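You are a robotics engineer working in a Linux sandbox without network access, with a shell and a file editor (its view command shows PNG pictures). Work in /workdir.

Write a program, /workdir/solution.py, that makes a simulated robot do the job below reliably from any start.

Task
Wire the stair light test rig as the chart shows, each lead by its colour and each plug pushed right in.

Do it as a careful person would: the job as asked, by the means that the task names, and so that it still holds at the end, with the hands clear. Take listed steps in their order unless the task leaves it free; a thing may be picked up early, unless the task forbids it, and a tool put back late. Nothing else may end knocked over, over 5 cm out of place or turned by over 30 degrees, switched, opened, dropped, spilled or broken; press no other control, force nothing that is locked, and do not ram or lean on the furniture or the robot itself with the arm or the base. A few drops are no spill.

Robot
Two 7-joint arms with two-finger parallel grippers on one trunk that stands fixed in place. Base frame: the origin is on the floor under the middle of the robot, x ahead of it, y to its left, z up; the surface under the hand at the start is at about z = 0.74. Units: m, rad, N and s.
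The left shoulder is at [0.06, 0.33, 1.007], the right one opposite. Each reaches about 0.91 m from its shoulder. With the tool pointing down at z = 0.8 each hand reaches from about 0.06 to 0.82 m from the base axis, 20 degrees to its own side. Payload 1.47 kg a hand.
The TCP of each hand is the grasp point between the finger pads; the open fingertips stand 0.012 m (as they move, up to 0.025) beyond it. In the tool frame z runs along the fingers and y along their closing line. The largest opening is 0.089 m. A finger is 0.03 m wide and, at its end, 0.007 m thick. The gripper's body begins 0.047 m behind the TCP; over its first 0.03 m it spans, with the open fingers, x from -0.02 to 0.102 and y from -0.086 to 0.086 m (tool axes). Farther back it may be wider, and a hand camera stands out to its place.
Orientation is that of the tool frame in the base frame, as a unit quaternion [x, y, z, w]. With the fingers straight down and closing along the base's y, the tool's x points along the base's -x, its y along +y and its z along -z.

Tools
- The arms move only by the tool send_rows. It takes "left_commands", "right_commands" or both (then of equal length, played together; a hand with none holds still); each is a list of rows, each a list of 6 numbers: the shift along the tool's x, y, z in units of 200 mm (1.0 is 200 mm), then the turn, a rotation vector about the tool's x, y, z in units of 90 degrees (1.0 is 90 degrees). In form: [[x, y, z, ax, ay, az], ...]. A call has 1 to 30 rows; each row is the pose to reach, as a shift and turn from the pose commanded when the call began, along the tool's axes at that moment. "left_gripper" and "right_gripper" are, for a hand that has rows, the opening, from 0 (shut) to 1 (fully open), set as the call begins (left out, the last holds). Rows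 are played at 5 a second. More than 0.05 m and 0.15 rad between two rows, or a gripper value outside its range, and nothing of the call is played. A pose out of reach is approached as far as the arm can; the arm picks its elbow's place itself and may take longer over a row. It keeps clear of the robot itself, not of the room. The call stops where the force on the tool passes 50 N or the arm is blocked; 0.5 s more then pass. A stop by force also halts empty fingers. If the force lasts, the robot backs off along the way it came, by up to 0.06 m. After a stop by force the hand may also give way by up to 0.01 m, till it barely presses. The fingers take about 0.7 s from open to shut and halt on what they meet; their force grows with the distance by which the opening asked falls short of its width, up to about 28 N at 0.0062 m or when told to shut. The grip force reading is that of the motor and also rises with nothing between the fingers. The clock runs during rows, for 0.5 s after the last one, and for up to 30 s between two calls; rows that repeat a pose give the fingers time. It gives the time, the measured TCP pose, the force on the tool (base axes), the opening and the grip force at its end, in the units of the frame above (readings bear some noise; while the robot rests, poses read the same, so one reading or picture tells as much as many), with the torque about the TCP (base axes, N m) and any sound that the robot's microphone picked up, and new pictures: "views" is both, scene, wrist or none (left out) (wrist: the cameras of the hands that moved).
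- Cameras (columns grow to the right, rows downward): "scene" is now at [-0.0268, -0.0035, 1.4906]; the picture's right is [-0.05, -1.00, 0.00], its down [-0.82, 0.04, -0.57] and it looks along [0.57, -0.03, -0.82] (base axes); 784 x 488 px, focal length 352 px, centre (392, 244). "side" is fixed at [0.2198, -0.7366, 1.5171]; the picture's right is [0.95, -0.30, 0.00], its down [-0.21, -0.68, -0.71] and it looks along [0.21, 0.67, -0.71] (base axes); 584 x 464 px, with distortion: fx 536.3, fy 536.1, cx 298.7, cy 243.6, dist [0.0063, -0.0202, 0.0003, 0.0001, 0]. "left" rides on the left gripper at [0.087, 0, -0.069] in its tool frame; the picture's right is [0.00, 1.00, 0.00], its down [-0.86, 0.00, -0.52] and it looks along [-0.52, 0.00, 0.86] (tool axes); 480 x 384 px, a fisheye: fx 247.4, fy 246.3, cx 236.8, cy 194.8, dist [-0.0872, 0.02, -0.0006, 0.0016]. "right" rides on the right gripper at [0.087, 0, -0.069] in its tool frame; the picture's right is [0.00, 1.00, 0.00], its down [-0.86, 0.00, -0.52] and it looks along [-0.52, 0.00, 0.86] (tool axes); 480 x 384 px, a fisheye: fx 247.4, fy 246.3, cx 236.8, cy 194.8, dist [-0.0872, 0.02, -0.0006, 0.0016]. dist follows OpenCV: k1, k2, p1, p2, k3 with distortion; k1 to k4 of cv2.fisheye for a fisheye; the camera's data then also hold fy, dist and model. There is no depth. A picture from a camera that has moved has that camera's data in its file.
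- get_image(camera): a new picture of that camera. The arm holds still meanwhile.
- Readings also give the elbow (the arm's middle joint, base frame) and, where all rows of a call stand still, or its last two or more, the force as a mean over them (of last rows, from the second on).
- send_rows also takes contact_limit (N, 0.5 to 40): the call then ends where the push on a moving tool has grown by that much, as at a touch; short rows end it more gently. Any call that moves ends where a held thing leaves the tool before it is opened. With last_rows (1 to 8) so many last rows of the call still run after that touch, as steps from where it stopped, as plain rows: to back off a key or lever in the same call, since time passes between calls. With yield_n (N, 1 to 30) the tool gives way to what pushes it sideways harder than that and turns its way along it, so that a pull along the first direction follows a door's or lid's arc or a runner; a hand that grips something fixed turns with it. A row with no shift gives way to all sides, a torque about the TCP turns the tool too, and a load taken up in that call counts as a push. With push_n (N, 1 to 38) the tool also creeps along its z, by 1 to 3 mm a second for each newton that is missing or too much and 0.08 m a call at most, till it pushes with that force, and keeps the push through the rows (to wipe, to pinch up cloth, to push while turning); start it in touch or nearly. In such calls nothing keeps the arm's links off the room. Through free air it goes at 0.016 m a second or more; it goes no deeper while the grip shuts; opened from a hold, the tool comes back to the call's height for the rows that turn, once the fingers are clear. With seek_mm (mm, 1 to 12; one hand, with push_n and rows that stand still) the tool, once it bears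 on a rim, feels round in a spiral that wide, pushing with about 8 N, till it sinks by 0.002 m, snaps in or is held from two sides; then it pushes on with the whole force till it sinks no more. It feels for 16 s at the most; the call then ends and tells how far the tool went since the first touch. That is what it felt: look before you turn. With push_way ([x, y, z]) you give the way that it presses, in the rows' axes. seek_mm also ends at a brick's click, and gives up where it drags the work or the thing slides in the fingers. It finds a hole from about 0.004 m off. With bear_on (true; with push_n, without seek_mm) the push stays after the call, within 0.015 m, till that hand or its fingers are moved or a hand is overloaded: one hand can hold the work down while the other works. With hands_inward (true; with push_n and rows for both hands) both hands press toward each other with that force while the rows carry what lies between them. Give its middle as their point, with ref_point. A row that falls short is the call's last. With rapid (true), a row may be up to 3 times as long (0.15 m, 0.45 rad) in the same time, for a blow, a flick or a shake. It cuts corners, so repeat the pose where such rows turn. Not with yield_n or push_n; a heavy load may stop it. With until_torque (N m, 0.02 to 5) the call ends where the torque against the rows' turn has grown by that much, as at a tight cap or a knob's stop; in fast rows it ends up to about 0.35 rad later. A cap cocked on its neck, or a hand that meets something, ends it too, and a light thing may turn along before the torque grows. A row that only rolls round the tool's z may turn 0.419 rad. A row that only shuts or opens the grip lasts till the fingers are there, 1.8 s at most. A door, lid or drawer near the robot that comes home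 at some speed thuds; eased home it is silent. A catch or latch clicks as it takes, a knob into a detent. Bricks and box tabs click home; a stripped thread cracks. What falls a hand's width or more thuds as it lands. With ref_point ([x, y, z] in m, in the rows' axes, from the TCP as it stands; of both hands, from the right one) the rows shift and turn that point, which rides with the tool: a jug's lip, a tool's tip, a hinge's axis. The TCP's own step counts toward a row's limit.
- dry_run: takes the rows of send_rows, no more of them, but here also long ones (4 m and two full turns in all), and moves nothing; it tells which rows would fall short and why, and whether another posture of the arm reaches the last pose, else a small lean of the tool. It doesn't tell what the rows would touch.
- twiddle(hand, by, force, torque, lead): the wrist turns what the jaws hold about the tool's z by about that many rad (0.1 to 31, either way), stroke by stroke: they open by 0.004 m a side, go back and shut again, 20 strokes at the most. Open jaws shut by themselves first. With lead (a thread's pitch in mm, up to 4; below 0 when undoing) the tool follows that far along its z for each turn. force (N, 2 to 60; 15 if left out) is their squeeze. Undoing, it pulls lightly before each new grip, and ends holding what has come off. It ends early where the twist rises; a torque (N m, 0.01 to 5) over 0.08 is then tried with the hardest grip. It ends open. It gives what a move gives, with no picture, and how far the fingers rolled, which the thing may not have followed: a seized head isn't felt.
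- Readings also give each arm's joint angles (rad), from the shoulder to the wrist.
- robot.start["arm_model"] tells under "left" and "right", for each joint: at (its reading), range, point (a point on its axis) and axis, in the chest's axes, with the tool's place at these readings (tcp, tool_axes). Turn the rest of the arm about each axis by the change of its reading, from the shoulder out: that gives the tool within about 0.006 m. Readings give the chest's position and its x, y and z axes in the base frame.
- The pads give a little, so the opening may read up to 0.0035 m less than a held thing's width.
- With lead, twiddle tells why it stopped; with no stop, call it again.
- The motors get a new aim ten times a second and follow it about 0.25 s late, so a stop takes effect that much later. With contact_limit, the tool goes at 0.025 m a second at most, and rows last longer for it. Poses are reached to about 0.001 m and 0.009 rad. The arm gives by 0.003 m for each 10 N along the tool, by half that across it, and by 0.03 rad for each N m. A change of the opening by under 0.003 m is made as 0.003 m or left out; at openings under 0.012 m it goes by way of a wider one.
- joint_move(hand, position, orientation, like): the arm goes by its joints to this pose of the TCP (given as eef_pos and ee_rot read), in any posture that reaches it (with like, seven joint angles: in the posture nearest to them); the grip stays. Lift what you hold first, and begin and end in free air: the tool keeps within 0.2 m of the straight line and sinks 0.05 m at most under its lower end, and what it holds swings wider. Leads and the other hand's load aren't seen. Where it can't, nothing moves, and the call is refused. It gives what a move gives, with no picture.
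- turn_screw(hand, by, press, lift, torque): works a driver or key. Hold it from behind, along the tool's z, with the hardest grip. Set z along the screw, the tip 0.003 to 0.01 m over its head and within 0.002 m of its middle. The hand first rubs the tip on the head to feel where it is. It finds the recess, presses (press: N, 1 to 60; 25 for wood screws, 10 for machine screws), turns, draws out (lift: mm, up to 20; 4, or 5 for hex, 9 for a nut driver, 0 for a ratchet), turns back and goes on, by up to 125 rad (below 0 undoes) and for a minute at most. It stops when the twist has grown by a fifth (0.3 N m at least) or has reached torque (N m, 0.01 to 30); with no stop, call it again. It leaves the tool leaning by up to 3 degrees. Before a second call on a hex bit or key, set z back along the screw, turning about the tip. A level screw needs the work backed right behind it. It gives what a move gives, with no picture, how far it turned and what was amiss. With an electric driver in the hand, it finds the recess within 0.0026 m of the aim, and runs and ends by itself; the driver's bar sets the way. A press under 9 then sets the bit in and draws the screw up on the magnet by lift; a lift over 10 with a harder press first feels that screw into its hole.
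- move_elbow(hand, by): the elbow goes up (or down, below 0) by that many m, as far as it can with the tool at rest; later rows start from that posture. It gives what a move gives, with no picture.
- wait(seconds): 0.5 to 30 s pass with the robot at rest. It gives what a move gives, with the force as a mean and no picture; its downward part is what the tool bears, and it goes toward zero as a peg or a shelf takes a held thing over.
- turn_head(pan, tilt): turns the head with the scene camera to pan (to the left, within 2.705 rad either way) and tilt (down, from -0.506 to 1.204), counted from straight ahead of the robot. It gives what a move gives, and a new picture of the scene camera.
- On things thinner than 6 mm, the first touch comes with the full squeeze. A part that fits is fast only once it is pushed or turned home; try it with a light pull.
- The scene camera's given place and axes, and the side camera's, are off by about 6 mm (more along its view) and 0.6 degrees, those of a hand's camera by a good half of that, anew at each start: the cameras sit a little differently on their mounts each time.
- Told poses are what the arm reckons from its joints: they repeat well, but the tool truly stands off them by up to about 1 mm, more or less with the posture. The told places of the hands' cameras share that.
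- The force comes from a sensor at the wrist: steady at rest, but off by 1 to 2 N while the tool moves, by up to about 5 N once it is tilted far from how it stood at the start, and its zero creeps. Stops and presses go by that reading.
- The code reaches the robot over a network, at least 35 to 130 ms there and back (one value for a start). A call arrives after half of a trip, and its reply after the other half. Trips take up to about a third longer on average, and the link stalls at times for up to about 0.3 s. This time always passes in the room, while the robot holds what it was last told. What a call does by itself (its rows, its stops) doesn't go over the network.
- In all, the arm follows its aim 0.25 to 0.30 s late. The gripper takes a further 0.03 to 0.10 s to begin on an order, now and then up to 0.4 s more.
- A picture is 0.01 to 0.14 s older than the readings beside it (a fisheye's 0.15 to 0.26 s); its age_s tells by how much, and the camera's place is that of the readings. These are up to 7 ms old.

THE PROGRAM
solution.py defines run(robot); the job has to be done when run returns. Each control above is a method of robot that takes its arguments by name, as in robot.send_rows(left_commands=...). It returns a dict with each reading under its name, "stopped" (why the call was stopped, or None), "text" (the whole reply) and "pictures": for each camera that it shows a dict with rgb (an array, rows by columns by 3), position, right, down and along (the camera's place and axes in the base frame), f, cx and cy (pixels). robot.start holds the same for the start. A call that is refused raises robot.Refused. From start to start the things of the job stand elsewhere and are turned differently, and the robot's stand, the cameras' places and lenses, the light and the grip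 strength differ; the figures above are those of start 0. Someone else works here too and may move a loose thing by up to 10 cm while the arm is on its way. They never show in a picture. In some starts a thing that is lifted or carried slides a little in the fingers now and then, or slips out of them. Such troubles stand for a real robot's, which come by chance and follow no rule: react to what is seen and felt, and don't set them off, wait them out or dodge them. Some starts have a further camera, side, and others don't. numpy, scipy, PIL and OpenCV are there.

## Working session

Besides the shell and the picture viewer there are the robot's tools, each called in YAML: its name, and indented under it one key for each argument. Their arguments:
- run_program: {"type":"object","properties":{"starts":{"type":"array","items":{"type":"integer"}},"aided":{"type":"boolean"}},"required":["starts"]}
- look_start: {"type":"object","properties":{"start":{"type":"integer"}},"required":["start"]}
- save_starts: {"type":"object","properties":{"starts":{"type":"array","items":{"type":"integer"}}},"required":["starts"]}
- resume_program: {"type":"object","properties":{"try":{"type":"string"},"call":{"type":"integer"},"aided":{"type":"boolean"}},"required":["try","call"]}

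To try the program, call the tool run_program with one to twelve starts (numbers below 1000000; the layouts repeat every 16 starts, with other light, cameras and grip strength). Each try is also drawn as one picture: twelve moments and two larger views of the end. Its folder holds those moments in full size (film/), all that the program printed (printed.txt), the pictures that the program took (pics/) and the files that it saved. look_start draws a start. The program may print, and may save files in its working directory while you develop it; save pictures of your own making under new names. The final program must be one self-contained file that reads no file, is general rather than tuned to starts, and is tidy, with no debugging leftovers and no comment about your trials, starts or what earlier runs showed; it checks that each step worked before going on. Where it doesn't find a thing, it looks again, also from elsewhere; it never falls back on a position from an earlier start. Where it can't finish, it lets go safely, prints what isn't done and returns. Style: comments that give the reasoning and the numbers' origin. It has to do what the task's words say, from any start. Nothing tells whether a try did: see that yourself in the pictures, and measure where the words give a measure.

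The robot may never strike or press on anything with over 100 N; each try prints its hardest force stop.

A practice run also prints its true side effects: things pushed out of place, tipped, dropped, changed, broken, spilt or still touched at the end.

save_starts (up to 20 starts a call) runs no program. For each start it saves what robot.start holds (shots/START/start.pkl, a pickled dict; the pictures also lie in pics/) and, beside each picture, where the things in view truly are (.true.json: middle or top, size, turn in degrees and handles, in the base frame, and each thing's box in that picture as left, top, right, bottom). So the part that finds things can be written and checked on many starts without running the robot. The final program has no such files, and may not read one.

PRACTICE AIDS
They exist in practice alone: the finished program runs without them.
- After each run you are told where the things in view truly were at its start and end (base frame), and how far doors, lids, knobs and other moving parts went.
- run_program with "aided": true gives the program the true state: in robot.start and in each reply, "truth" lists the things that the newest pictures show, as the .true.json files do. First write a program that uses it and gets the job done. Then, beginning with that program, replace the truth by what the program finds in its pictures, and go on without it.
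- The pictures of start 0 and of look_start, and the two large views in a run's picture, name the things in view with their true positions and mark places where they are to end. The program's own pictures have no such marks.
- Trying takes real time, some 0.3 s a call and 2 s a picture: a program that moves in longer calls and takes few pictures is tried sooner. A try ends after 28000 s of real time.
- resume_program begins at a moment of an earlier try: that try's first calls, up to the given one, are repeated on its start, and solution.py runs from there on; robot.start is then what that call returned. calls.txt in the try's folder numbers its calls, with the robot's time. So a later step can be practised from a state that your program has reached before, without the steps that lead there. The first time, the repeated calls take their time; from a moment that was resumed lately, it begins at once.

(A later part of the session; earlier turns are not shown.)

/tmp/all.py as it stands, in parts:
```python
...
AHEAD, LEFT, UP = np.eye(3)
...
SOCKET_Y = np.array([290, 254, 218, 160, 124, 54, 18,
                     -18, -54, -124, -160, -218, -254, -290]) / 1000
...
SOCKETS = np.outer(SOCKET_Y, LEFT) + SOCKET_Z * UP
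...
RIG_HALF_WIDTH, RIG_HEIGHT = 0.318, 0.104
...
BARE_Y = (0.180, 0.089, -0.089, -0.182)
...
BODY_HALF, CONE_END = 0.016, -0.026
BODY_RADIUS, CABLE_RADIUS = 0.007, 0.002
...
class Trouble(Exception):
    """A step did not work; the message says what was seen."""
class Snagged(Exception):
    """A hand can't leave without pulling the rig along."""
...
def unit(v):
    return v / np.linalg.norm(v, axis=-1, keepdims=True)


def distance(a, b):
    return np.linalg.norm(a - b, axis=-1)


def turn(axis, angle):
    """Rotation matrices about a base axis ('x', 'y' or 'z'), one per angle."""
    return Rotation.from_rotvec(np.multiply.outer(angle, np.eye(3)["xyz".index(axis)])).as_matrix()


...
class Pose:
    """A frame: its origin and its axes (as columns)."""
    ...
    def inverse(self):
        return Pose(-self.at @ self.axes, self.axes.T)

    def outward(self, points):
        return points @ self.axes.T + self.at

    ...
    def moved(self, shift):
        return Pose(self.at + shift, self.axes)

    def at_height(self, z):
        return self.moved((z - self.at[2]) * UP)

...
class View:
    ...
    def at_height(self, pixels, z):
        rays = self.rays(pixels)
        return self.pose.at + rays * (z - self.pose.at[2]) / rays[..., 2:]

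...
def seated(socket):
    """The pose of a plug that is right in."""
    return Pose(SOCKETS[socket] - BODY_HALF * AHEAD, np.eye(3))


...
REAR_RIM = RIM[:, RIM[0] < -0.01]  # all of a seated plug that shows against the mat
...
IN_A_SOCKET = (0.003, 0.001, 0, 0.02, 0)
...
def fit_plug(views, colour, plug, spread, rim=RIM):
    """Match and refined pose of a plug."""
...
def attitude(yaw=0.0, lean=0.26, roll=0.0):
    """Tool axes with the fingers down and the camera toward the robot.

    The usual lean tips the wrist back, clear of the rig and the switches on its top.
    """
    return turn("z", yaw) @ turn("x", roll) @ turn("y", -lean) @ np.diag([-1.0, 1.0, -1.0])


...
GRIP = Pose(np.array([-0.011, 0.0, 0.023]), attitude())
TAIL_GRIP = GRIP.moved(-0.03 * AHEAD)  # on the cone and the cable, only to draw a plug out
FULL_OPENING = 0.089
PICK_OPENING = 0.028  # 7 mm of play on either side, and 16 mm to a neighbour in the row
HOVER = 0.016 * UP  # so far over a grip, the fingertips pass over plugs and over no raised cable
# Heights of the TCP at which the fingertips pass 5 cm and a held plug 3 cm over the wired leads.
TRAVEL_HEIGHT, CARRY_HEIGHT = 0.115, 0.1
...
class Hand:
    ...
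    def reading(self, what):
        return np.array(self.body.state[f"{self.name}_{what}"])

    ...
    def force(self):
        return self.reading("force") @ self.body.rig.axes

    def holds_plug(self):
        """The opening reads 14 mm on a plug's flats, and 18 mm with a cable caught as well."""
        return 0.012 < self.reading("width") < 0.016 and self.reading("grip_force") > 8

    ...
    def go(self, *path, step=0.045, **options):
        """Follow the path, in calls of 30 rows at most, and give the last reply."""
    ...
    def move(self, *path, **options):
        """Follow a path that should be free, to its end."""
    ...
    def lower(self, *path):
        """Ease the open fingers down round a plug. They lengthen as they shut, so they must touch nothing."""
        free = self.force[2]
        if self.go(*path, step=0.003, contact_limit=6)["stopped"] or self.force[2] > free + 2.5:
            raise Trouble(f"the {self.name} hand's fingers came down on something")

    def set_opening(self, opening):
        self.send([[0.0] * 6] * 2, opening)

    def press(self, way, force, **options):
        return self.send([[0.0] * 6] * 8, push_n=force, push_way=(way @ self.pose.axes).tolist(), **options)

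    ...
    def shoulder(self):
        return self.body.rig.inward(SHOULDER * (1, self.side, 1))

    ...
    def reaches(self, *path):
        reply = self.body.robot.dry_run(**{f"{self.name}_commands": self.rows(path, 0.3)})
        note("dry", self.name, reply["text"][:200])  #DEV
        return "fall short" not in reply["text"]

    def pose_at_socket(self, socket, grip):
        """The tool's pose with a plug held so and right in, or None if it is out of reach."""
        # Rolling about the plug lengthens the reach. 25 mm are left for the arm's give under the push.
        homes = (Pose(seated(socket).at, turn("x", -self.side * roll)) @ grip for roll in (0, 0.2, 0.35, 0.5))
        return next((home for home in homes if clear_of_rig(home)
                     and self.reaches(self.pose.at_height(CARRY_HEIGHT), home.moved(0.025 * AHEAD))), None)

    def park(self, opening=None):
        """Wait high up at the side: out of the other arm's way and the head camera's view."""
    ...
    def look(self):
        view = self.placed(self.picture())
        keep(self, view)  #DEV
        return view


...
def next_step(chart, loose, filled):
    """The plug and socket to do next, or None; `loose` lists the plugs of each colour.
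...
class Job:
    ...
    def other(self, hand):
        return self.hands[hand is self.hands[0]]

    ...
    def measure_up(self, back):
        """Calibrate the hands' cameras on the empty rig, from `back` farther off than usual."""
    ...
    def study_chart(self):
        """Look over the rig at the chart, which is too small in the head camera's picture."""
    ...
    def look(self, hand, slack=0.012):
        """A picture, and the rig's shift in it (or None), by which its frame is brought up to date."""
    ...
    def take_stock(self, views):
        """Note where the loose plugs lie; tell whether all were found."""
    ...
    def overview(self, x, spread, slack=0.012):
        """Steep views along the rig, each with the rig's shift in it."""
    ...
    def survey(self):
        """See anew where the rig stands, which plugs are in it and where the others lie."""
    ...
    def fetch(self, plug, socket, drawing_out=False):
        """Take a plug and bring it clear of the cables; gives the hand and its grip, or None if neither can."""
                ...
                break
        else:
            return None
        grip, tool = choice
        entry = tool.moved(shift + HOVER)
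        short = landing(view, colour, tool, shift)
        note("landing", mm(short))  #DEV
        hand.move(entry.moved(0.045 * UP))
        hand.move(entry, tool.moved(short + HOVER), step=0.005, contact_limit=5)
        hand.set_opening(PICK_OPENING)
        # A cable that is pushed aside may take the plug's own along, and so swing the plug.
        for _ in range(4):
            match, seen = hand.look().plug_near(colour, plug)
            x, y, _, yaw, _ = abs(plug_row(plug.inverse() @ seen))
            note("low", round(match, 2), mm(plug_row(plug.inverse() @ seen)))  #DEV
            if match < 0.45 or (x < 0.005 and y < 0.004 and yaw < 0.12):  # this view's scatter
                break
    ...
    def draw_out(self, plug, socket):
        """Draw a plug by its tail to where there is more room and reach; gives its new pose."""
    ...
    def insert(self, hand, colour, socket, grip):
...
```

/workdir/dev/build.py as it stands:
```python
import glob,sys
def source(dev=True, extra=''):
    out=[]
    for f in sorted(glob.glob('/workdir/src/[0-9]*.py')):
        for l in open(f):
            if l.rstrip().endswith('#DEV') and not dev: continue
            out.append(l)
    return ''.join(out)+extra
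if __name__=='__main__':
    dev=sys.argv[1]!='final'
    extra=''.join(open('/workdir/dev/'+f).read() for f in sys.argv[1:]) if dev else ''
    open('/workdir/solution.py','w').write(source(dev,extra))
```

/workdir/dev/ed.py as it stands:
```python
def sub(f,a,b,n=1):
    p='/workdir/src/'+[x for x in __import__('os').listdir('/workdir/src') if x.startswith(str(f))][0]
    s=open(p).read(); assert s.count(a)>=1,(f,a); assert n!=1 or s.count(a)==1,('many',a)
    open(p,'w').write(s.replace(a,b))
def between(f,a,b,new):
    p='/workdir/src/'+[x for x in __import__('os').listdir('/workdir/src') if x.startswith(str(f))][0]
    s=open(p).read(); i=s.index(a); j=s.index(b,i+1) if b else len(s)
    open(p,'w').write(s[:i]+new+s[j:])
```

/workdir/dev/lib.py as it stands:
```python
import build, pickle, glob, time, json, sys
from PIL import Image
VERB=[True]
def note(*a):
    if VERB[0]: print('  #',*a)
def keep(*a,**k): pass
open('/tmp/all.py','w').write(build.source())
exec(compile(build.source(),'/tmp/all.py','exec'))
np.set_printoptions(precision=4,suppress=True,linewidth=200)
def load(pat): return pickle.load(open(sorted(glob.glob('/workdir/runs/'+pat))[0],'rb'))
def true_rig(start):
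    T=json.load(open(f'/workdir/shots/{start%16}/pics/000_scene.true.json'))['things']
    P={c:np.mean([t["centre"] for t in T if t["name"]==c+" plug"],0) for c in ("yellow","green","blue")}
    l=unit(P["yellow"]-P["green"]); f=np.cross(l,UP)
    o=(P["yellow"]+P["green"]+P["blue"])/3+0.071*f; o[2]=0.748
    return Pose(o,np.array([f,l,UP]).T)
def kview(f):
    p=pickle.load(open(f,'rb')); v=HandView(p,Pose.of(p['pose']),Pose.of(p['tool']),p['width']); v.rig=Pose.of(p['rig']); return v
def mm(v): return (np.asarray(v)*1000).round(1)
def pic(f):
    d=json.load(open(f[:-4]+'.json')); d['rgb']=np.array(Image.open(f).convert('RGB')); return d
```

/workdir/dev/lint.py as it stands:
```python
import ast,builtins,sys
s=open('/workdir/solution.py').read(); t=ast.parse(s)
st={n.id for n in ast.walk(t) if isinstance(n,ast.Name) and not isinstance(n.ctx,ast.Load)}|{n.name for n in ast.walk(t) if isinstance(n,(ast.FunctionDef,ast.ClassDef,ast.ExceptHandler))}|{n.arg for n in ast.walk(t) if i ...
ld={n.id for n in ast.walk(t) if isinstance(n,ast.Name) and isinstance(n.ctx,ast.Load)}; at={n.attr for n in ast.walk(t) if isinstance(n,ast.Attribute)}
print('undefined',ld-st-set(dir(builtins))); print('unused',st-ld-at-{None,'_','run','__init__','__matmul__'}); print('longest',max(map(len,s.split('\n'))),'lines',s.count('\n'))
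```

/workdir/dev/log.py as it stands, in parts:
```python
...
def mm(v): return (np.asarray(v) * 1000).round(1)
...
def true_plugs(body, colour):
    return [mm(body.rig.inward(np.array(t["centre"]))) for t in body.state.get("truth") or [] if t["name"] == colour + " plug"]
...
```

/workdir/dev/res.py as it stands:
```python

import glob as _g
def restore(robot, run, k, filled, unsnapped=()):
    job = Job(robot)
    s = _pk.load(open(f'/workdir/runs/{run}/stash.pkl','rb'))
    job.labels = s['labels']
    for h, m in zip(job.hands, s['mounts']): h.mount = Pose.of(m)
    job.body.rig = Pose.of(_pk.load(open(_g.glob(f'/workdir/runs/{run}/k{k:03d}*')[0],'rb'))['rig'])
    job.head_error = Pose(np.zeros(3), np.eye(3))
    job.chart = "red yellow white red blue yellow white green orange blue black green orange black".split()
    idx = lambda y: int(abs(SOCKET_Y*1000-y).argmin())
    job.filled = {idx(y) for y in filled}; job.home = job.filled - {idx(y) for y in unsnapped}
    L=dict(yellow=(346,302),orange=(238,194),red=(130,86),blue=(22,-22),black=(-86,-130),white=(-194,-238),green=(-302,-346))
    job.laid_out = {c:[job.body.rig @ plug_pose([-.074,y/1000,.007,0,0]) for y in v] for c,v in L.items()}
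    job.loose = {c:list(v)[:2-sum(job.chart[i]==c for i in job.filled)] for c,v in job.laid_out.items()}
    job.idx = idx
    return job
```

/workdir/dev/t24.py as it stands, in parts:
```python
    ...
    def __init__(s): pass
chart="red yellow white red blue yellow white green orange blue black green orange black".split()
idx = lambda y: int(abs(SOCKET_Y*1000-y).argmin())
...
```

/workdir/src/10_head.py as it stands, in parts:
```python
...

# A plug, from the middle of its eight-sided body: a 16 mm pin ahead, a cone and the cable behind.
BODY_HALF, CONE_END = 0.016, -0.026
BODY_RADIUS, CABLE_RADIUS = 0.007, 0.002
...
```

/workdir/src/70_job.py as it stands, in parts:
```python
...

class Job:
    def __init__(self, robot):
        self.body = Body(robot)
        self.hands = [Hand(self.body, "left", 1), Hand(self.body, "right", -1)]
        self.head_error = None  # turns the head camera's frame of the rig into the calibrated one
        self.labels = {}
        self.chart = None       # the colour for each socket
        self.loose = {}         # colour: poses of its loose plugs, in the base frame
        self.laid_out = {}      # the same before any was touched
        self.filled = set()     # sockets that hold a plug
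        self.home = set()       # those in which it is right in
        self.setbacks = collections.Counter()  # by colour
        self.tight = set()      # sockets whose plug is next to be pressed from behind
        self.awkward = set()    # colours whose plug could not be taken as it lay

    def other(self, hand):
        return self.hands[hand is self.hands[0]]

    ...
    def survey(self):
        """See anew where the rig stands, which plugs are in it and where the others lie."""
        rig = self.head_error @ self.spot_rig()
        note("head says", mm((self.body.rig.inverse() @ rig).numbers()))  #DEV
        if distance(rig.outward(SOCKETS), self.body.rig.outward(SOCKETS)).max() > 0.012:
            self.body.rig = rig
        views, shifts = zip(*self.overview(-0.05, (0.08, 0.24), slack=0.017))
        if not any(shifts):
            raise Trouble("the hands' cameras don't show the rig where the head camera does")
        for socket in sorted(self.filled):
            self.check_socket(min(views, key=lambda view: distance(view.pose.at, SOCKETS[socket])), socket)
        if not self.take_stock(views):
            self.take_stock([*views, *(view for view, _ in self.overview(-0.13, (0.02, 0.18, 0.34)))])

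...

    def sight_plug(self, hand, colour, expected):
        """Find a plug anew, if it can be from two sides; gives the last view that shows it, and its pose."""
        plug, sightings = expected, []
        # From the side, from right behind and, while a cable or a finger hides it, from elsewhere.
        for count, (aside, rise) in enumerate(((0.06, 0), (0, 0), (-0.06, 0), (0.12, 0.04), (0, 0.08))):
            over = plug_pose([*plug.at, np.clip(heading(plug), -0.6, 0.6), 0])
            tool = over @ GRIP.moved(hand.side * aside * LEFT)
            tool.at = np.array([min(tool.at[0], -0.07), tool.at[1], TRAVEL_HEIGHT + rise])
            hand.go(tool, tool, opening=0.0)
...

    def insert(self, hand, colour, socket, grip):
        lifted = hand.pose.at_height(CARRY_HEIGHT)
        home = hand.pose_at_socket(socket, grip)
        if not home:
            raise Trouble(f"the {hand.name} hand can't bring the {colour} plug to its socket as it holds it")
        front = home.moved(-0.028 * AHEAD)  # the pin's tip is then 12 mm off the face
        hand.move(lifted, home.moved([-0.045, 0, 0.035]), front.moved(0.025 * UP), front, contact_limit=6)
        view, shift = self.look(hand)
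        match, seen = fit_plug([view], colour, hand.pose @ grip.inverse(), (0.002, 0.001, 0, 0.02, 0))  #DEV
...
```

```bash
cd /workdir; grep -h "# socket" runs/01[23]_*/log.txt | awk '{print $4,$3}' | sort -n | head -5 | tr '\n' ';'; cd dev; cat > e.py <<'E'
from ed import *
sub(70,'''class Job:
''','''# Enough for several mishaps, and few enough that a hopeless job comes to an end.
ROUNDS, SETBACKS_PER_LEAD, PRESSES_PER_PLUG = 20, 5, 4


class Job:
''')
between(70,'        self.home = set()','    def other','''        self.snapped = set()    # sockets whose plug went right in and was not seen to stand out since
        self.awkward = set()    # colours whose plug could not be taken as it lay
        self.setbacks = collections.Counter()  # by colour
        self.presses = collections.Counter()   # by socket

''')
between(70,'        for socket in sorted(self.filled):','    def sight_plug','''        for socket in self.filled | self.snapped:
            self.check_socket(socket, *sorted(views, key=lambda view: distance(view.pose.at, SOCKETS[socket]))[:2])
        if not self.take_stock(views):
            self.take_stock([*views, *(view for view, _ in self.overview(-0.13, (0.02, 0.18, 0.34)))])

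    def check_socket(self, socket, *views):
        """How far the plug stands out of its socket, or None if no view shows it; corrects the books."""
        self.filled.discard(socket)
        for view in views:
            match, plug = fit_plug([view], self.chart[socket], seated(socket), IN_A_SOCKET, REAR_RIM)
            gap = seated(socket).at[0] - plug.at[0] + 0.0015  # its shaded back looks that much shorter
            note("socket", self.chart[socket], round(match, 2), mm(gap))  #DEV
            if match > 0.5 and distance(plug.at, seated(socket).at) < PIN_LENGTH:
                self.filled.add(socket)
                if gap > 0.0025:  # before its snap, a plug stands out by 4 to 5 mm
                    self.snapped.discard(socket)
                return gap
        return None

''')
sub(10,'BODY_HALF, CONE_END = 0.016, -0.026','BODY_HALF, PIN_LENGTH, CONE_END = 0.016, 0.016, -0.026')
sub(10,'a 16 mm pin ahead','the pin ahead')
between(70,'    def insert(self',None,'''    def insert(self, hand, socket, grip):
        """Carry the held plug over the wired leads, put its pin into the socket and push."""
        colour = self.chart[socket]
        home = hand.pose_at_socket(socket, grip)
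        if not home:
            raise Trouble(f"the {hand.name} hand can't bring the {colour} plug to its socket as it holds it")
        front = home.moved(-(PIN_LENGTH + 0.012) * AHEAD)
        hand.move(hand.pose.at_height(CARRY_HEIGHT), home.moved([-0.045, 0, 0.035]), front.moved(0.025 * UP), front,
                  contact_limit=TOUCH)
        # Looking from here, the arm's own error in this posture drops out.
        _, shift = self.look(hand)
        note("front", true_plugs(self.body, colour), mm((hand.pose @ grip.inverse()).outward(0.003 * AHEAD)))  #DEV
        if not shift:  # a rolled gripper may hide the face
            aside = Pose(front.at + (-0.04, hand.side * 0.06, 0.035), attitude())
            hand.go(front.moved(0.03 * UP), aside, contact_limit=TOUCH)
            _, shift = self.look(hand)
            if not shift:
                raise Trouble("the rig is not where it was")
            hand.move(front.moved(0.03 * UP), front, contact_limit=TOUCH)
        if not hand.holds_plug():
            raise Trouble(f"the {colour} plug slipped out of the fingers")
        home = home.moved(0.7 * shift.at[2] * UP)  # a picture tells the height less well than the side
        snaps = self.body.snaps
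        hand.go(home.moved(-(PIN_LENGTH + 0.004) * AHEAD), step=0.003, contact_limit=TOUCH)
        hand.go(home, step=0.0015, contact_limit=TOUCH)
        # A pin that meets the rim stops 16 mm short; in the hole it runs freely to 5 mm short.
        touch, halfway = hand.pose.at[0], home.at[0] - 0.011
        if touch < halfway:
            hand.press(AHEAD, 8, seek_mm=7)
            # A plug that has slid forward in the fingers is in its hole sooner.
            if self.body.snaps == snaps and hand.pose.at[0] < min(halfway, touch + 0.0035):
                raise Trouble(f"the {colour} plug did not find its hole")
        self.filled.add(socket)
        self.snapped.discard(socket)
        # Not held, the rig stays put up to 13 N in its middle and 8 N at its ends.
        if self.body.snaps > snaps or self.push(hand, home, 13 - 17 * abs(SOCKET_Y[socket])):
            self.snapped.add(socket)
        self.let_go(hand)

    def push(self, hand, home, limit):
        """Push in small steps, with up to `limit` newtons, and ease off; tell whether the plug snapped."""
        snaps = self.body.snaps
        for _ in range(20):
            if self.body.snaps > snaps or -hand.force[0] > limit or hand.pose.at[0] > home.at[0] + 0.004:
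                break
            # A pin jams under a sideways load, so the hand yields to that by the arm's
            # give, 0.3 mm a newton. It also makes up for its sag under each step's load.
            step = (0.002, 0, 0.0005) + 0.0003 * hand.force * (0, 1, 1)
            hand.go(Pose(hand.pose.at + step, home.axes))
        # Else the sprung arm would jump forward as the fingers open.
        hand.go(hand.pose.moved(hand.force[0] * np.array([0.00035, 0, 0.00012])))
        return self.body.snaps > snaps

    def steady(self, helper, socket):
        """Bear down on a bare place of the rig's top; tell whether the rig is held."""
        # As near the socket as leaves room for both grippers.
        spots = [y for y in BARE_Y[::-helper.side] if helper.side * (y - SOCKET_Y[socket]) > 0.19]
        for y, lean in itertools.product(spots, (0.35, 0.55, 0.7)):  # more lean, more reach
            axes = attitude(-helper.side * 0.35, lean)
            # The fingertips' lowest edge goes on the middle of the top.
            tool = Pose(np.array([0.028, y, RIG_HEIGHT]) - axes @ (0.015, 0, 0.025), axes)
            if helper.reaches(tool.moved(0.08 * UP), tool.moved(0.01 * AHEAD)):
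                helper.move(tool.moved(0.08 * UP), tool.moved(0.012 * UP), opening=0.0)
                if not helper.go(tool.moved(-0.008 * UP), step=0.002, contact_limit=4)["stopped"]:
                    return False
                # Slanting toward the robot, it also takes a part of the plug's push directly.
                helper.press(unit(np.array([-0.4, 0.15 * helper.side, -1])), 32, bear_on=True)
                return helper.force[2] > 15
        return False

    def press_home(self, socket):
        """Grip a half-seated plug anew and push it right in, while the other hand holds the rig."""
        colour = self.chart[socket]
        hand, helper = self.hands[::1 if SOCKET_Y[socket] > 0 else -1]
        # On the flats the fingers slip at 33 N; every other time they go behind the plug's shoulder.
        hold, slack = ((GRIP, 0), (TAIL_GRIP, 0.004))[self.presses[socket] % 2]
        self.presses[socket] += 1
        home = (seated(socket) @ hold).moved(-0.005 * UP)  # with no mat in the way, they can go deeper
        over = (seated(socket) @ GRIP).moved([-0.015, 0, 0.08])
        helper.park()
        hand.move(over, over, opening=0.026)  # as wide as passes between two neighbours
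        view, shift = self.look(hand)
        if not shift:
            raise Trouble("the rig is not where it was")
        gap = self.check_socket(socket, view)
        if gap is None:
            raise Trouble(f"the {colour} plug is no longer in its socket")
        tool = home.moved(-np.clip(gap, 0.003, 0.011) * AHEAD)
        hand.move(tool.moved(0.035 * UP))
        hand.lower(tool)
        hand.set_opening(0.0)
        held = hand.reading("width") > 0.001 and self.steady(helper, socket)
        snapped = held and self.push(hand, home.moved(slack * AHEAD), 36)  # push fits take up to 35 N
        helper.park()
        self.let_go(hand)
        gap = self.check_socket(socket, self.look(hand)[0])
        # One that bears the full push and then shows no gap was right in already.
        if snapped or (held and gap is not None and gap < 0.001):
            self.snapped.add(socket)
        else:
            raise Trouble(f"the {colour} plug did not snap home")

    def let_go(self, hand):
        """Open the fingers a little and draw them up, feeling for any cable that has caught one."""
        hand.set_opening(np.clip(hand.reading("width") + 0.008, 0.024, FULL_OPENING))
        out = hand.pose.moved(-0.02 * hand.pose.axes[:, 2])
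        among_cables = out.at[0] < -0.06
        high = out.at_height(0.2 if among_cables else TRAVEL_HEIGHT + 0.02)  # 0.2 m draws any loop taut
        # Twisting to and fro works it off, with pulls that stay too light to move the rig.
        for pull, twist in itertools.product((3.5, TOUCH), (0, 0.5, -0.5, 0.9, -0.9)):
            twisted = Pose(out.at, turn("z", twist * among_cables) @ out.axes)
            if not hand.go(twisted, high, contact_limit=pull)["stopped"]:
                return
            hand.go(out, contact_limit=2 * TOUCH)
        raise Snagged(f"the {hand.name} hand is caught in a cable")

    def wire(self, plug, socket):
        """Take a loose plug and put it into its socket, or else back on the mat."""
        colour = self.chart[socket]
        self.loose[colour].sort(key=lambda other: distance(other.at, self.body.rig.outward(plug.at)))
        held = None
        if colour not in self.awkward:
            self.awkward.add(colour)  # so it stays if this goes wrong
            held = self.fetch(plug, socket)
        self.awkward.discard(colour)
        held = held or self.fetch(self.draw_out(plug, socket), socket)
        if not held:
            raise Trouble(f"neither hand reaches both the {colour} plug and its socket")
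        hand, grip = held
        del self.loose[colour][0]
        source = (hand.pose @ grip.inverse()).at_height(BODY_RADIUS) @ grip
        try:
            self.insert(hand, socket, grip)
        except Trouble:
            if hand.reading("width") > 0.001 and socket not in self.filled:
                back = hand.pose.moved(min(-0.06 - hand.pose.at[0], 0) * AHEAD)
                for pose in (back, back.at_height(CARRY_HEIGHT), source.at_height(CARRY_HEIGHT), source):
                    # A load that falls away counts as a change of force, too.
                    hand.go(pose, contact_limit=min(TOUCH + np.linalg.norm(hand.force), 3 * TOUCH))
            raise
        if self.check_socket(socket, self.look(hand)[0]) is None:
            raise Trouble(f"the {colour} plug did not stay in its socket")
        note("done", socket in self.snapped, true_plugs(self.body, colour))  #DEV

    # ---- the whole

    def next_task(self):
        """A loose plug (or None, if it is in already) and its socket; None if nothing is worth trying."""
        for socket in self.filled - self.snapped:
            if self.presses[socket] < PRESSES_PER_PLUG:
                return None, socket
        loose = {colour: [self.body.rig.inverse() @ plug for plug in plugs]
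                 for colour, plugs in self.loose.items() if self.setbacks[colour] < SETBACKS_PER_LEAD}
        return next_step(self.chart, loose, self.filled)

    def wire_all(self):
        for plug, socket in iter(self.next_task, None):
            note("=========", self.chart[socket], mm(plug.at) if plug else "press", mm(SOCKET_Y[socket]))  #DEV
            if plug is None:
                self.press_home(socket)
                continue
            try:
                self.wire(plug, socket)
            except Trouble:
                self.setbacks[self.chart[socket]] += 1
                raise

    def work(self):
        """After any trouble and at the end, look everything over and go on from what is seen."""
        for attempt in range(ROUNDS):
            try:
                if not self.labels:
                    self.measure_up(0.015 * (attempt % 3))
                if not self.chart:
                    self.study_chart()
                else:
                    self.survey()
                    if not self.next_task():
                        break
                self.wire_all()
            except Trouble as trouble:
                print(f"Looking again: {trouble}.")
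                note("TROUBLE", trouble)  #DEV
                for hand in self.hands:
                    if hand.pose.at[2] < 0.15:  # higher up, it is neither on the rig nor at a lead
                        hand.look()  #DEV
                        self.let_go(hand)
        for hand in self.hands:
            hand.park()

    def report(self):
        if not self.chart:
            print("Not done: nothing is wired, since the rig or its chart was not made out.")
            return
        for socket, colour in enumerate(self.chart):
            if socket not in self.filled & self.snapped:
                fault = "is not right in" if socket in self.filled else "is missing from"
                print(f"Not done: a {colour} plug {fault} socket {socket + 1} from the left.")
        print(f"{len(self.filled & self.snapped)} of {len(SOCKETS)} plugs are right in.")


def run(robot):
    job = Job(robot)
    try:
        job.work()
    except (Trouble, Snagged) as trouble:
        print(f"Stopping: {trouble}.")
    job.report()
''')
E
python3 e.py; sed -i 's/job.home/job.snapped/' res.py; cat ../src/30_rig.py
```

```text
0.74 black;0.77 black;0.78 black;0.79 black;0.79 black;# ------------------------------------------------------- the rig and the chart

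def face_model(margin=0.0):
    """Points on the rig's face and their colours; white paper as far as `margin` round it."""
    y, z = (g.ravel() for g in np.meshgrid(
        np.arange(0.002 - RIG_HALF_WIDTH - margin, RIG_HALF_WIDTH + margin - 0.004, 0.006),
        np.arange(0.003 - margin, RIG_HEIGHT + margin - 0.005, 0.008)))
    # Scattered within their cells, so that a match varies smoothly with the pose.
    jitter = np.random.default_rng(0).uniform(-0.5, 0.5, (2, len(y)))
    y, z = y + 0.006 * jitter[0], z + 0.008 * jitter[1]
    rgb = np.full((len(y), 3), 220.0)
    rgb[(abs(y) < RIG_HALF_WIDTH + 0.001) & (z > -0.001) & (z < RIG_HEIGHT)] = RIG_RGB
    for first, last, colour in PANELS:
        panel = ((y < SOCKET_Y[first] + PANEL_MARGIN) & (y > SOCKET_Y[last] - PANEL_MARGIN)
                 & (z > PANEL_BOTTOM) & (z < PANEL_TOP))
        rgb[panel] = colour
        rgb[panel & (z > 0.078)] *= 0.75  # the title's letters cover about a quarter
    points = np.outer(y, LEFT) + np.outer(z, UP)
    return points, rgb


def yellow_patches(view):
    """Middles and areas (pixels) of patches that may be the yellow SUPPLY panel."""
    smooth = cv2.GaussianBlur(view.rgb, (0, 0), 1.0)
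    hue, saturation, _ = cv2.split(cv2.cvtColor(smooth / 255, cv2.COLOR_RGB2HSV))
    mask = ((hue > 42) & (hue < 80) & (saturation > 0.55)).astype(np.uint8)
    mask = cv2.morphologyEx(mask, cv2.MORPH_OPEN, np.ones((5, 5), np.uint8))
    _, _, stats, middles = cv2.connectedComponentsWithStats(mask)
    return [(middle, area) for (_, _, w, h, area), middle in zip(stats[1:], middles[1:])
            if 80 < area < 6000 and area > 0.45 * w * h and 0.3 < w / h < 3.5]


def find_rig(view, last=None):
    """The rig's frame in the base frame, to a centimetre or two, or None; `last` is where it stood."""
    points, model = face_model()
    model[np.linalg.norm(points[:, None] - SOCKETS, axis=2).min(1) < SOCKET_RADIUS] = 60

    def score(rows):  # x and y of the SUPPLY panel, yaw
        middles = np.c_[rows[:, :2], np.full(len(rows), height)]
        spread = (points - SUPPLY_MIDDLE) @ turn("z", rows[:, 2]).transpose(0, 2, 1)
        return likeness(view.colours(middles[:, None] + spread), model)

    height = MAT_HEIGHT_GUESS + SUPPLY_MIDDLE[2]
    fits = []
    for middle, _ in yellow_patches(view):
        rows = np.array([[*view.at_height(middle, height)[:2], yaw]
                         for yaw in np.arange(-0.8, 0.8, 0.02)])
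        fits.append(climb(score, rows[score(rows).argmax()], np.array([0.01, 0.008, 0.03]), 8, 48))
    if last:  # nobody moves it by more than 10 cm
        fits = [fit for fit in fits if distance(fit[0][:2], last.outward(SUPPLY_MIDDLE)[:2]) < 0.15]
    (x, y, yaw), match = max(fits, key=lambda fit: fit[1], default=((0, 0, 0), 0))
    note("find_rig", [round(float(f[1]), 2) for f in fits])  #DEV
    # The bare face gives about 0.8, the face behind all the leads 0.55, its drawing on the chart 0.5.
    if match < (0.42 if last else 0.62):
        return None
    return Pose(np.array([x, y, height]) - turn("z", yaw) @ SUPPLY_MIDDLE, turn("z", yaw))


def read_chart(view):
    """The colour that the chart gives each socket, or None if it can't be read.

    The chart is a scale drawing of the rig's face, with a coloured line down from
    each socket. A smaller drawing nearer by looks the same as one of full size
    farther off, so the face's model is fitted at full size.
    """
    points, model = face_model(margin=0.014)
    off_lines = (abs(points[:, 1:2] - SOCKET_Y).min(1) > 0.008) | (points[:, 2] > 0.078)
    points, model = points[off_lines], model[off_lines]

    def place(rows, on_face):  # pixel of the SUPPLY panel, log distance, yaw, lean, roll
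        middles = view.pose.at + view.rays(rows[:, :2]) * np.exp(rows[:, 2:3])
        axes = turn("z", rows[:, 3]) @ turn("y", rows[:, 4]) @ turn("x", rows[:, 5])
        return middles[:, None] + (on_face - SUPPLY_MIDDLE) @ axes.transpose(0, 2, 1)

    def score(rows):
        return likeness(view.colours(place(rows, points)), model)

    fits = []
    for middle, area in yellow_patches(view):
        away = view.focal[0] * 0.085 / np.sqrt(area)  # the panel is 85 mm square
        rows = np.array([[*middle, np.log(away) + far, yaw, 0.5, 0]
                         for far in np.arange(-0.8, 0.2, 0.025) for yaw in np.arange(-0.6, 0.6, 0.05)])
        spread = np.array([1.5, 1.5, 0.02, 0.05, 0.12, 0.015])
        fits.append(climb(score, rows[score(rows).argmax()], spread, 16, 96))
    best, match = max(fits, key=lambda fit: fit[1], default=(None, 0))
    note("chart", [round(float(f[1]), 2) for f in fits], best)  #DEV
    if match < 0.55:  # a true fit gives about 0.7, other things under 0.3
        return None

    def colours_at(y, heights):
        spots = np.array([[0, side, z] for side in y for z in heights])
        return view.colours(place(best[None], spots)).reshape(len(y), len(heights), 3).mean(1)

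    # The dot on the socket is the line's widest part; the panel beside it tells the light.
    panels = [colour for first, last, colour in PANELS for _ in range(first, last + 1)]
    white = 220 * np.median(colours_at(SOCKET_Y - 0.016, [SOCKET_Z]) / panels, 0)
    inks = colours_at(SOCKET_Y, SOCKET_Z + np.array([0.001, -0.001, -0.003])) / white
    # Every lead has two ends, so every colour is dealt out twice.
    names = 2 * list(COLOURS)
    misfit = np.linalg.norm(inks[:, None] - np.array([COLOURS[name] for name in names]), axis=2)
    sockets, dealt = linear_sum_assignment(misfit)
    note("inks", misfit[sockets, dealt].round(2), (misfit[sockets, dealt] - misfit.min(1)).max())  #DEV
    if (misfit[sockets, dealt] - misfit.min(1)).max() > 0.1 or misfit[sockets, dealt].max() > 0.45:
        return None
    return [names[i] for i in dealt]


def face_patch(view, middle, half):
    """Brightness of a square of the rig's face as seen from straight ahead."""
    count = round(half / PATCH_STEP)
    offsets = np.arange(-count, count + 1) * PATCH_STEP
    points = middle + offsets[None, :, None] * LEFT + offsets[:, None, None] * UP
    return view.colours(points)[..., :2].mean(2)  # without blue, in which the yellow panel is dark


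def spot(view, point, template, slack, least, opening=1):
    """The pixel at which a mark on the face shows, within `slack` of `point`, or None."""
    sight = point - view.pose.at
    if np.linalg.norm(sight) > 0.42 or unit(sight)[0] < 0.45:
        return None  # too small or too aslant to measure
    patch = face_patch(view, point, len(template) // 2 * PATCH_STEP + slack)
    patch = cv2.morphologyEx(patch, cv2.MORPH_OPEN, cv2.getStructuringElement(cv2.MORPH_ELLIPSE, (opening, opening)))
    match = cv2.matchTemplate(patch, template, cv2.TM_CCOEFF_NORMED)
    _, peak, _, (col, row) = cv2.minMaxLoc(match)
    if peak < least or not (0 < col < len(match) - 1 and 0 < row < len(match) - 1):
        return None
    y = col - len(match) // 2 + vertex(*match[row, col - 1:col + 2])
    z = row - len(match) // 2 + vertex(*match[row - 1:row + 2, col])
    return view.project(point + PATCH_STEP * (y * LEFT + z * UP))


def spot_sockets(view, slack):
    """Pixels of the empty sockets that lie within `slack` of where the view expects them."""
    offsets = np.arange(-25, 26) * PATCH_STEP
    disc = ramp(np.hypot(*np.meshgrid(offsets, offsets)), SOCKET_RADIUS - 0.001, SOCKET_RADIUS + 0.001)
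    # The opening wipes out the thin ring of bright metal in the dark disc. A finger,
    # cable or plug across the disc brings the match well below 0.92.
    pixels = [spot(view, socket, disc.astype(np.float32), slack, 0.92, opening=7) for socket in SOCKETS]
    return {index: pixel for index, pixel in enumerate(pixels) if pixel is not None}


def learn_labels(views):
    """A picture of the letter over each socket: these stay in view when the sockets fill up."""
    best = {}
    for view in views:
        for index, pixel in spot_sockets(view, 0.004).items():
            ray = view.rays(pixel)
            away = -view.pose.at[0] / ray[0]
            label = face_patch(view, view.pose.at + ray * away + LABEL_RISE * UP, 0.0115)
            margins = label[:, [0, -1]]
            # Bare panel shows on both sides unless a finger is in the way.
            if margins.min() > 0.7 * margins.max() and away < best.get(index, (1,))[0]:
                best[index] = away, label
    return {index: label for index, (_, label) in best.items()}


def rig_shift(view, labels, slack=0.012):
    """Where the view shows the rig, in the frame that it was thought to have, or None."""
    marks = [(SOCKETS[index], pixel) for index, pixel in spot_sockets(view, slack).items()]
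    for index, label in labels.items():
        point = SOCKETS[index] + LABEL_RISE * UP
        marks.append((point, spot(view, point, label, slack, 0.8)))
    marks = [mark for mark in marks if mark[1] is not None]
    if len(marks) < 3:
        return None
    points, pixels = (np.array(column) for column in zip(*marks))

    def misses(x):
        return view.project(Pose.of([*x[:3], 0, 0, x[3]]).outward(points)) - pixels

    # The rig may slide and turn; its height seems to change only by the arm's error.
    x = least_squares(lambda x: np.r_[misses(x).ravel() / 0.3, x / (0.005, 0.003, 0.001, 0.02)],
                      np.zeros(4), x_scale=1e-3, loss="soft_l1").x
    agreeing = np.linalg.norm(misses(x), axis=1) < 1.2
    note("rig_shift", len(marks), agreeing.sum(), (points[agreeing, 2] > SOCKET_Z).sum(), (x * 1000).round(1), abs(misses(x)).mean().round(2))  #DEV
    # The sockets all look alike: only a letter shows that they aren't miscounted.
    if agreeing.sum() < max(3, 0.6 * len(marks)) or not (points[agreeing, 2] > SOCKET_Z).any():
        return None
    return Pose.of([*x[:3], 0, 0, x[3]])


def vertex(before, peak, after):
    """Offset of the top of the parabola through three neighbouring values."""
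    return 0.5 * (before - after) / min(before - 2 * peak + after, -1e-9)


def finger_outline():
    """Points on the outline of the fully open fingers, with the way along it and out of it.

    In the tool's frame, as the hand's camera sees them. The stated sizes of the
    fingers were refined to a tenth of a millimetre against the rig's sockets.
    """
    edges = (((15.2, 51.8, 3.0), (15.2, 51.8, 10.5), (0, 1, 0)),       # back of the finger
             ((15.2, 47.5, 10.8), (15.2, 50.8, 10.8), (0, 0, 1)),      # its end
             ((-11.0, 44.55, 11.3), (11.0, 44.55, 11.3), (0, 0, 1)),   # end of the pad
             ((-14.7, 44.55, -16.0), (-14.7, 44.55, 8.0), (0, -1, 0)))  # far side of the pad
    rows = [np.array([point / 1000, unit(np.subtract(end, start)), out]) * (1, side, 1)
            for side in (1, -1) for start, end, out in edges for point in np.linspace(start, end, 6)]
    return np.array(rows).transpose(1, 0, 2)


def trace_fingers(views):
    """Pixels and normals of the fingers' outline in pictures taken with the hand open."""
    # The fingers are dark in every picture; what lies behind them is light in some.
    image = np.max([cv2.GaussianBlur(view.rgb.mean(2), (0, 0), 0.6) for view in views], 0)
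    view = View(views[0].picture, CAMERA_ON_TOOL)
    points, along, out = finger_outline()
    pixels = view.project(points)
    normals = unit(view.project(points + 1e-4 * along) - pixels)[:, ::-1] * (1, -1)
    normals *= np.sign(((view.project(points + 1e-4 * out) - pixels) * normals).sum(1))[:, None]
    shift = np.zeros(3)
    for blur, spread in ((4, 0.006), (1, 0.001)):
        soft = np.log(cv2.GaussianBlur(image, (0, 0), blur) + 10)

        def contrast(shifts):
            at = view.project(points + shifts[:, None])
            return (sample(soft, at + blur * normals) - sample(soft, at - blur * normals)).mean(1)

        shift, _ = climb(contrast, shift, np.full(3, spread), 10, 600)
    pixels = view.project(points + shift)
    across = np.arange(-4, 4.1, 0.25)
    profiles = sample(image, pixels[:, None] + normals[:, None] * across[:, None])
    slope = np.maximum(np.diff(profiles, axis=1), 1e-3) ** 2
    offsets = (slope * (across[1:] - 0.125)).sum(1) / slope.sum(1)
    return pixels + normals * offsets[:, None], normals


def calibrate(views, rig):
    """Fit the rig's frame and each camera's offset on its mount to the hands' pictures.

    A camera sits up to a centimetre off its told place, and a pin has to meet its
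    hole within a millimetre or two. The fingers in the picture tie the camera to
    the tool, the sockets tie it to the rig. `views` holds a list for each hand.
    """
    outline = finger_outline()[0]
    traces = [trace_fingers(own) for own in views]
    sightings = []

    def unpack(x):
        return rig @ Pose.of([*x[:3], 0, 0, x[3]]), [Pose.of(six) for six in x[4:].reshape(-1, 6)]

    def socket_misses(x):
        frame, mounts = unpack(x)
        misses = []
        for hand, view, found in sightings:
            view.pose = frame.inverse() @ view.told @ mounts[hand]
            misses += [view.project(SOCKETS[i]) - pixel for i, pixel in found.items()]
        return np.ravel(misses)

    def errors(x):
        # Each term over its scatter. That of the mounts is stated; that of the
        # sockets is mostly the arm's own millimetre.
        terms = [x[:4] / 0.05, (x[4:].reshape(-1, 2, 3) / [[0.004], [0.006]]).ravel(), socket_misses(x) / 1.5]
        for own, (pixels, normals), mount in zip(views, traces, unpack(x)[1]):
            own[0].pose = CAMERA_ON_TOOL @ mount
            terms.append(((own[0].project(outline) - pixels) * normals).sum(1) / 0.3)
        return np.concatenate(terms)

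    def sight(x, slack):
        frame, mounts = unpack(x)
        return [(hand, view, spot_sockets(View(view.picture, frame.inverse() @ view.told @ mounts[hand]), slack))
                for hand, own in enumerate(views) for view in own]

    x = least_squares(errors, np.zeros(4 + 6 * len(views)), x_scale=1e-3, loss="soft_l1").x
    # The head camera's guess may be off by more than the sockets' pitch: try those around it.
    guesses = [np.r_[shift, x[2:]] for shift in itertools.product(np.arange(-2, 3) * 0.018, repeat=2)]
    x = max(guesses, key=lambda guess: sum(len(found) for _, _, found in sight(guess, 0.015)))
    for slack in (0.015, 0.004):
        sightings = sight(x, slack)
        x = least_squares(errors, x, x_scale=1e-3, loss="soft_l1").x
    seen = {index for _, _, found in sightings for index in found}
    note("calibrated", [len(s[2]) for s in sightings], len(seen), (x * 1000).round(1), np.median(abs(socket_misses(x))).round(2))  #DEV
    # The gaps between the panels let at most 9 sockets fit if the row is miscounted.
    if len(seen) < 11 or min(len(found) for _, _, found in sightings) < 4 or np.median(abs(socket_misses(x))) > 1:
        return None
    return unpack(x)
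```

```bash
cd /workdir/dev; cat > e.py <<'E'
from ed import *
between(70,'                for pose in (back, back.at_height','            raise\n        if self.check','''                # If a cable pulls at the hand, its going slack is a change of force as well.
                hand.go(back, back.at_height(CARRY_HEIGHT), source.at_height(CARRY_HEIGHT), source,
                        contact_limit=TOUCH + min(np.linalg.norm(hand.force), TOUCH))
''')
between(70,'        if snapped or (held and gap','    def let_go','''        if gap is None or not (snapped or held and gap < 0.001):
            raise Trouble(f"the {colour} plug did not snap home")
        self.snapped.add(socket)

''')
sub(50,'FULL_OPENING = 0.089\n','FULL_OPENING = 0.089\nTOUCH = 6  # N: well over the force reading\'s error in motion, and too little to shift the rig\n')
sub(50,'contact_limit=6','contact_limit=TOUCH')
sub(70,'contact_limit=6','contact_limit=TOUCH',0)
sub(70,'contact_limit=5','contact_limit=TOUCH',0)
sub(50,"HOVER = 0.016 * UP  # so far over a grip, the fingertips pass over plugs and over no raised cable","HOVER = 0.016 * UP  # so far over a grip, the fingertips pass over plugs but push raised cables aside")
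E
python3 e.py; cat > t26.py <<'E'
from lib import *
import re
chart="red yellow white red blue yellow white green orange blue black green orange black".split()
idx = lambda y: int(abs(SOCKET_Y*1000-y).argmin())
R=collections.defaultdict(list)
for f in sorted(glob.glob('/workdir/runs/01[23]_*/k*_overview.pkl')):
    d=f.rsplit('/',1)[0]; n=int(re.search(r'/k(\d+)',f)[1])
    L=open(d+'/log.txt').read(); i=L.index(f'\nc{n} ')
    filled={idx(float(re.match(r'\w+ .* (\S+)\n',b)[1])) for b in L[:i].split('========= ')[1:] if '# done' in b}
    v=kview(f)
    if v.tool.at[0]<-0.08: continue
    for s in range(14):
        if abs(SOCKET_Y[s]-v.pose.at[1])>0.215: continue
        m,p=fit_plug([v],chart[s],seated(s),IN_A_SOCKET,REAR_RIM)
        R[chart[s],s in filled,abs(SOCKET_Y[s]-v.pose.at[1])<0.081].append((m,(seated(s).at[0]-p.at[0]+0.0015)*1000))
for k in sorted(R): a=np.array(R[k]); print(k,len(a),np.percentile(a[:,0],[0,50,100]).round(2),np.percentile(a[:,1],[0,50,100]).round(1) if k[1] else '')
E
python3 t26.py | sed 's/np.//g'
```

```text
('black', False, False_) 17 [-0.    0.06  0.4 ] 
('black', False, True_) 27 [0.01 0.12 0.3 ] 
('black', True, False_) 36 [0.66 0.84 0.93] [-9.1 -2.2  1.4]
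('black', True, True_) 44 [0.73 0.83 0.93] [-3.7 -0.7  0.5]
('blue', False, False_) 68 [0. 0. 0.] 
('blue', False, True_) 34 [0. 0. 0.] 
('blue', True, False_) 54 [0.65 0.79 0.83] [-2.1  0.5  3.5]
('blue', True, True_) 30 [0.79 0.83 0.87] [-1.6 -0.1  3. ]
('green', False, False_) 42 [0. 0. 0.] 
('green', False, True_) 40 [0. 0. 0.] 
('green', True, False_) 22 [0.74 0.8  0.82] [-4.5 -2.3  4. ]
('green', True, True_) 22 [0.83 0.86 0.89] [-3.2 -1.1  3.9]
('orange', False, False_) 2 [0. 0. 0.] 
('orange', False, True_) 2 [0. 0. 0.] 
('orange', True, False_) 93 [0.63 0.8  0.86] [-5.3 -0.7  1.5]
('orange', True, True_) 58 [0.8  0.86 0.89] [-2.7 -0.3  1.8]
('red', False, False_) 12 [0. 0. 0.] 
('red', False, True_) 14 [0. 0. 0.] 
('red', True, False_) 47 [0.7  0.81 0.86] [-4.7 -0.7  1.5]
('red', True, True_) 51 [0.8  0.84 0.88] [-2.7  0.3  1.9]
('white', False, False_) 18 [-0.01  0.02  0.08] 
('white', False, True_) 18 [0.   0.04 0.22] 
('white', True, False_) 46 [0.96 1.   1.  ] [-3.  -0.8  1.3]
('white', True, True_) 44 [0.86 0.95 1.  ] [-7.8 -1.2  1.2]
('yellow', False, False_) 18 [0. 0. 0.] 
('yellow', False, True_) 12 [0. 0. 0.] 
('yellow', True, False_) 77 [0.7  0.77 0.82] [-2.3  0.1  3.3]
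('yellow', True, True_) 50 [0.81 0.84 0.86] [-2.3  0.2  2.2]
```

```bash
cd /workdir/dev; cat > e.py <<'E'
from ed import *
sub(70,'''        for socket in self.filled | self.snapped:
            self.check_socket(socket, *sorted(views, key=lambda view: distance(view.pose.at, SOCKETS[socket]))[:2])''','''        for socket, place in enumerate(SOCKETS):
            self.check_socket(socket, *sorted(views, key=lambda view: distance(view.pose.at, place))[:2])''')
sub(70,'''            if match > 0.5 and distance(plug.at, seated(socket).at) < PIN_LENGTH:''','''            # A plug matches by about 0.8, the shadow under an empty socket by 0.4 at most.
            if match > 0.55 and distance(plug.at, seated(socket).at) < PIN_LENGTH:''')
E
python3 e.py; python3 build.py final; python3 lint.py; python3 build.py log.py
```

```text
undefined set()
unused set()
longest 127 lines 1398
```

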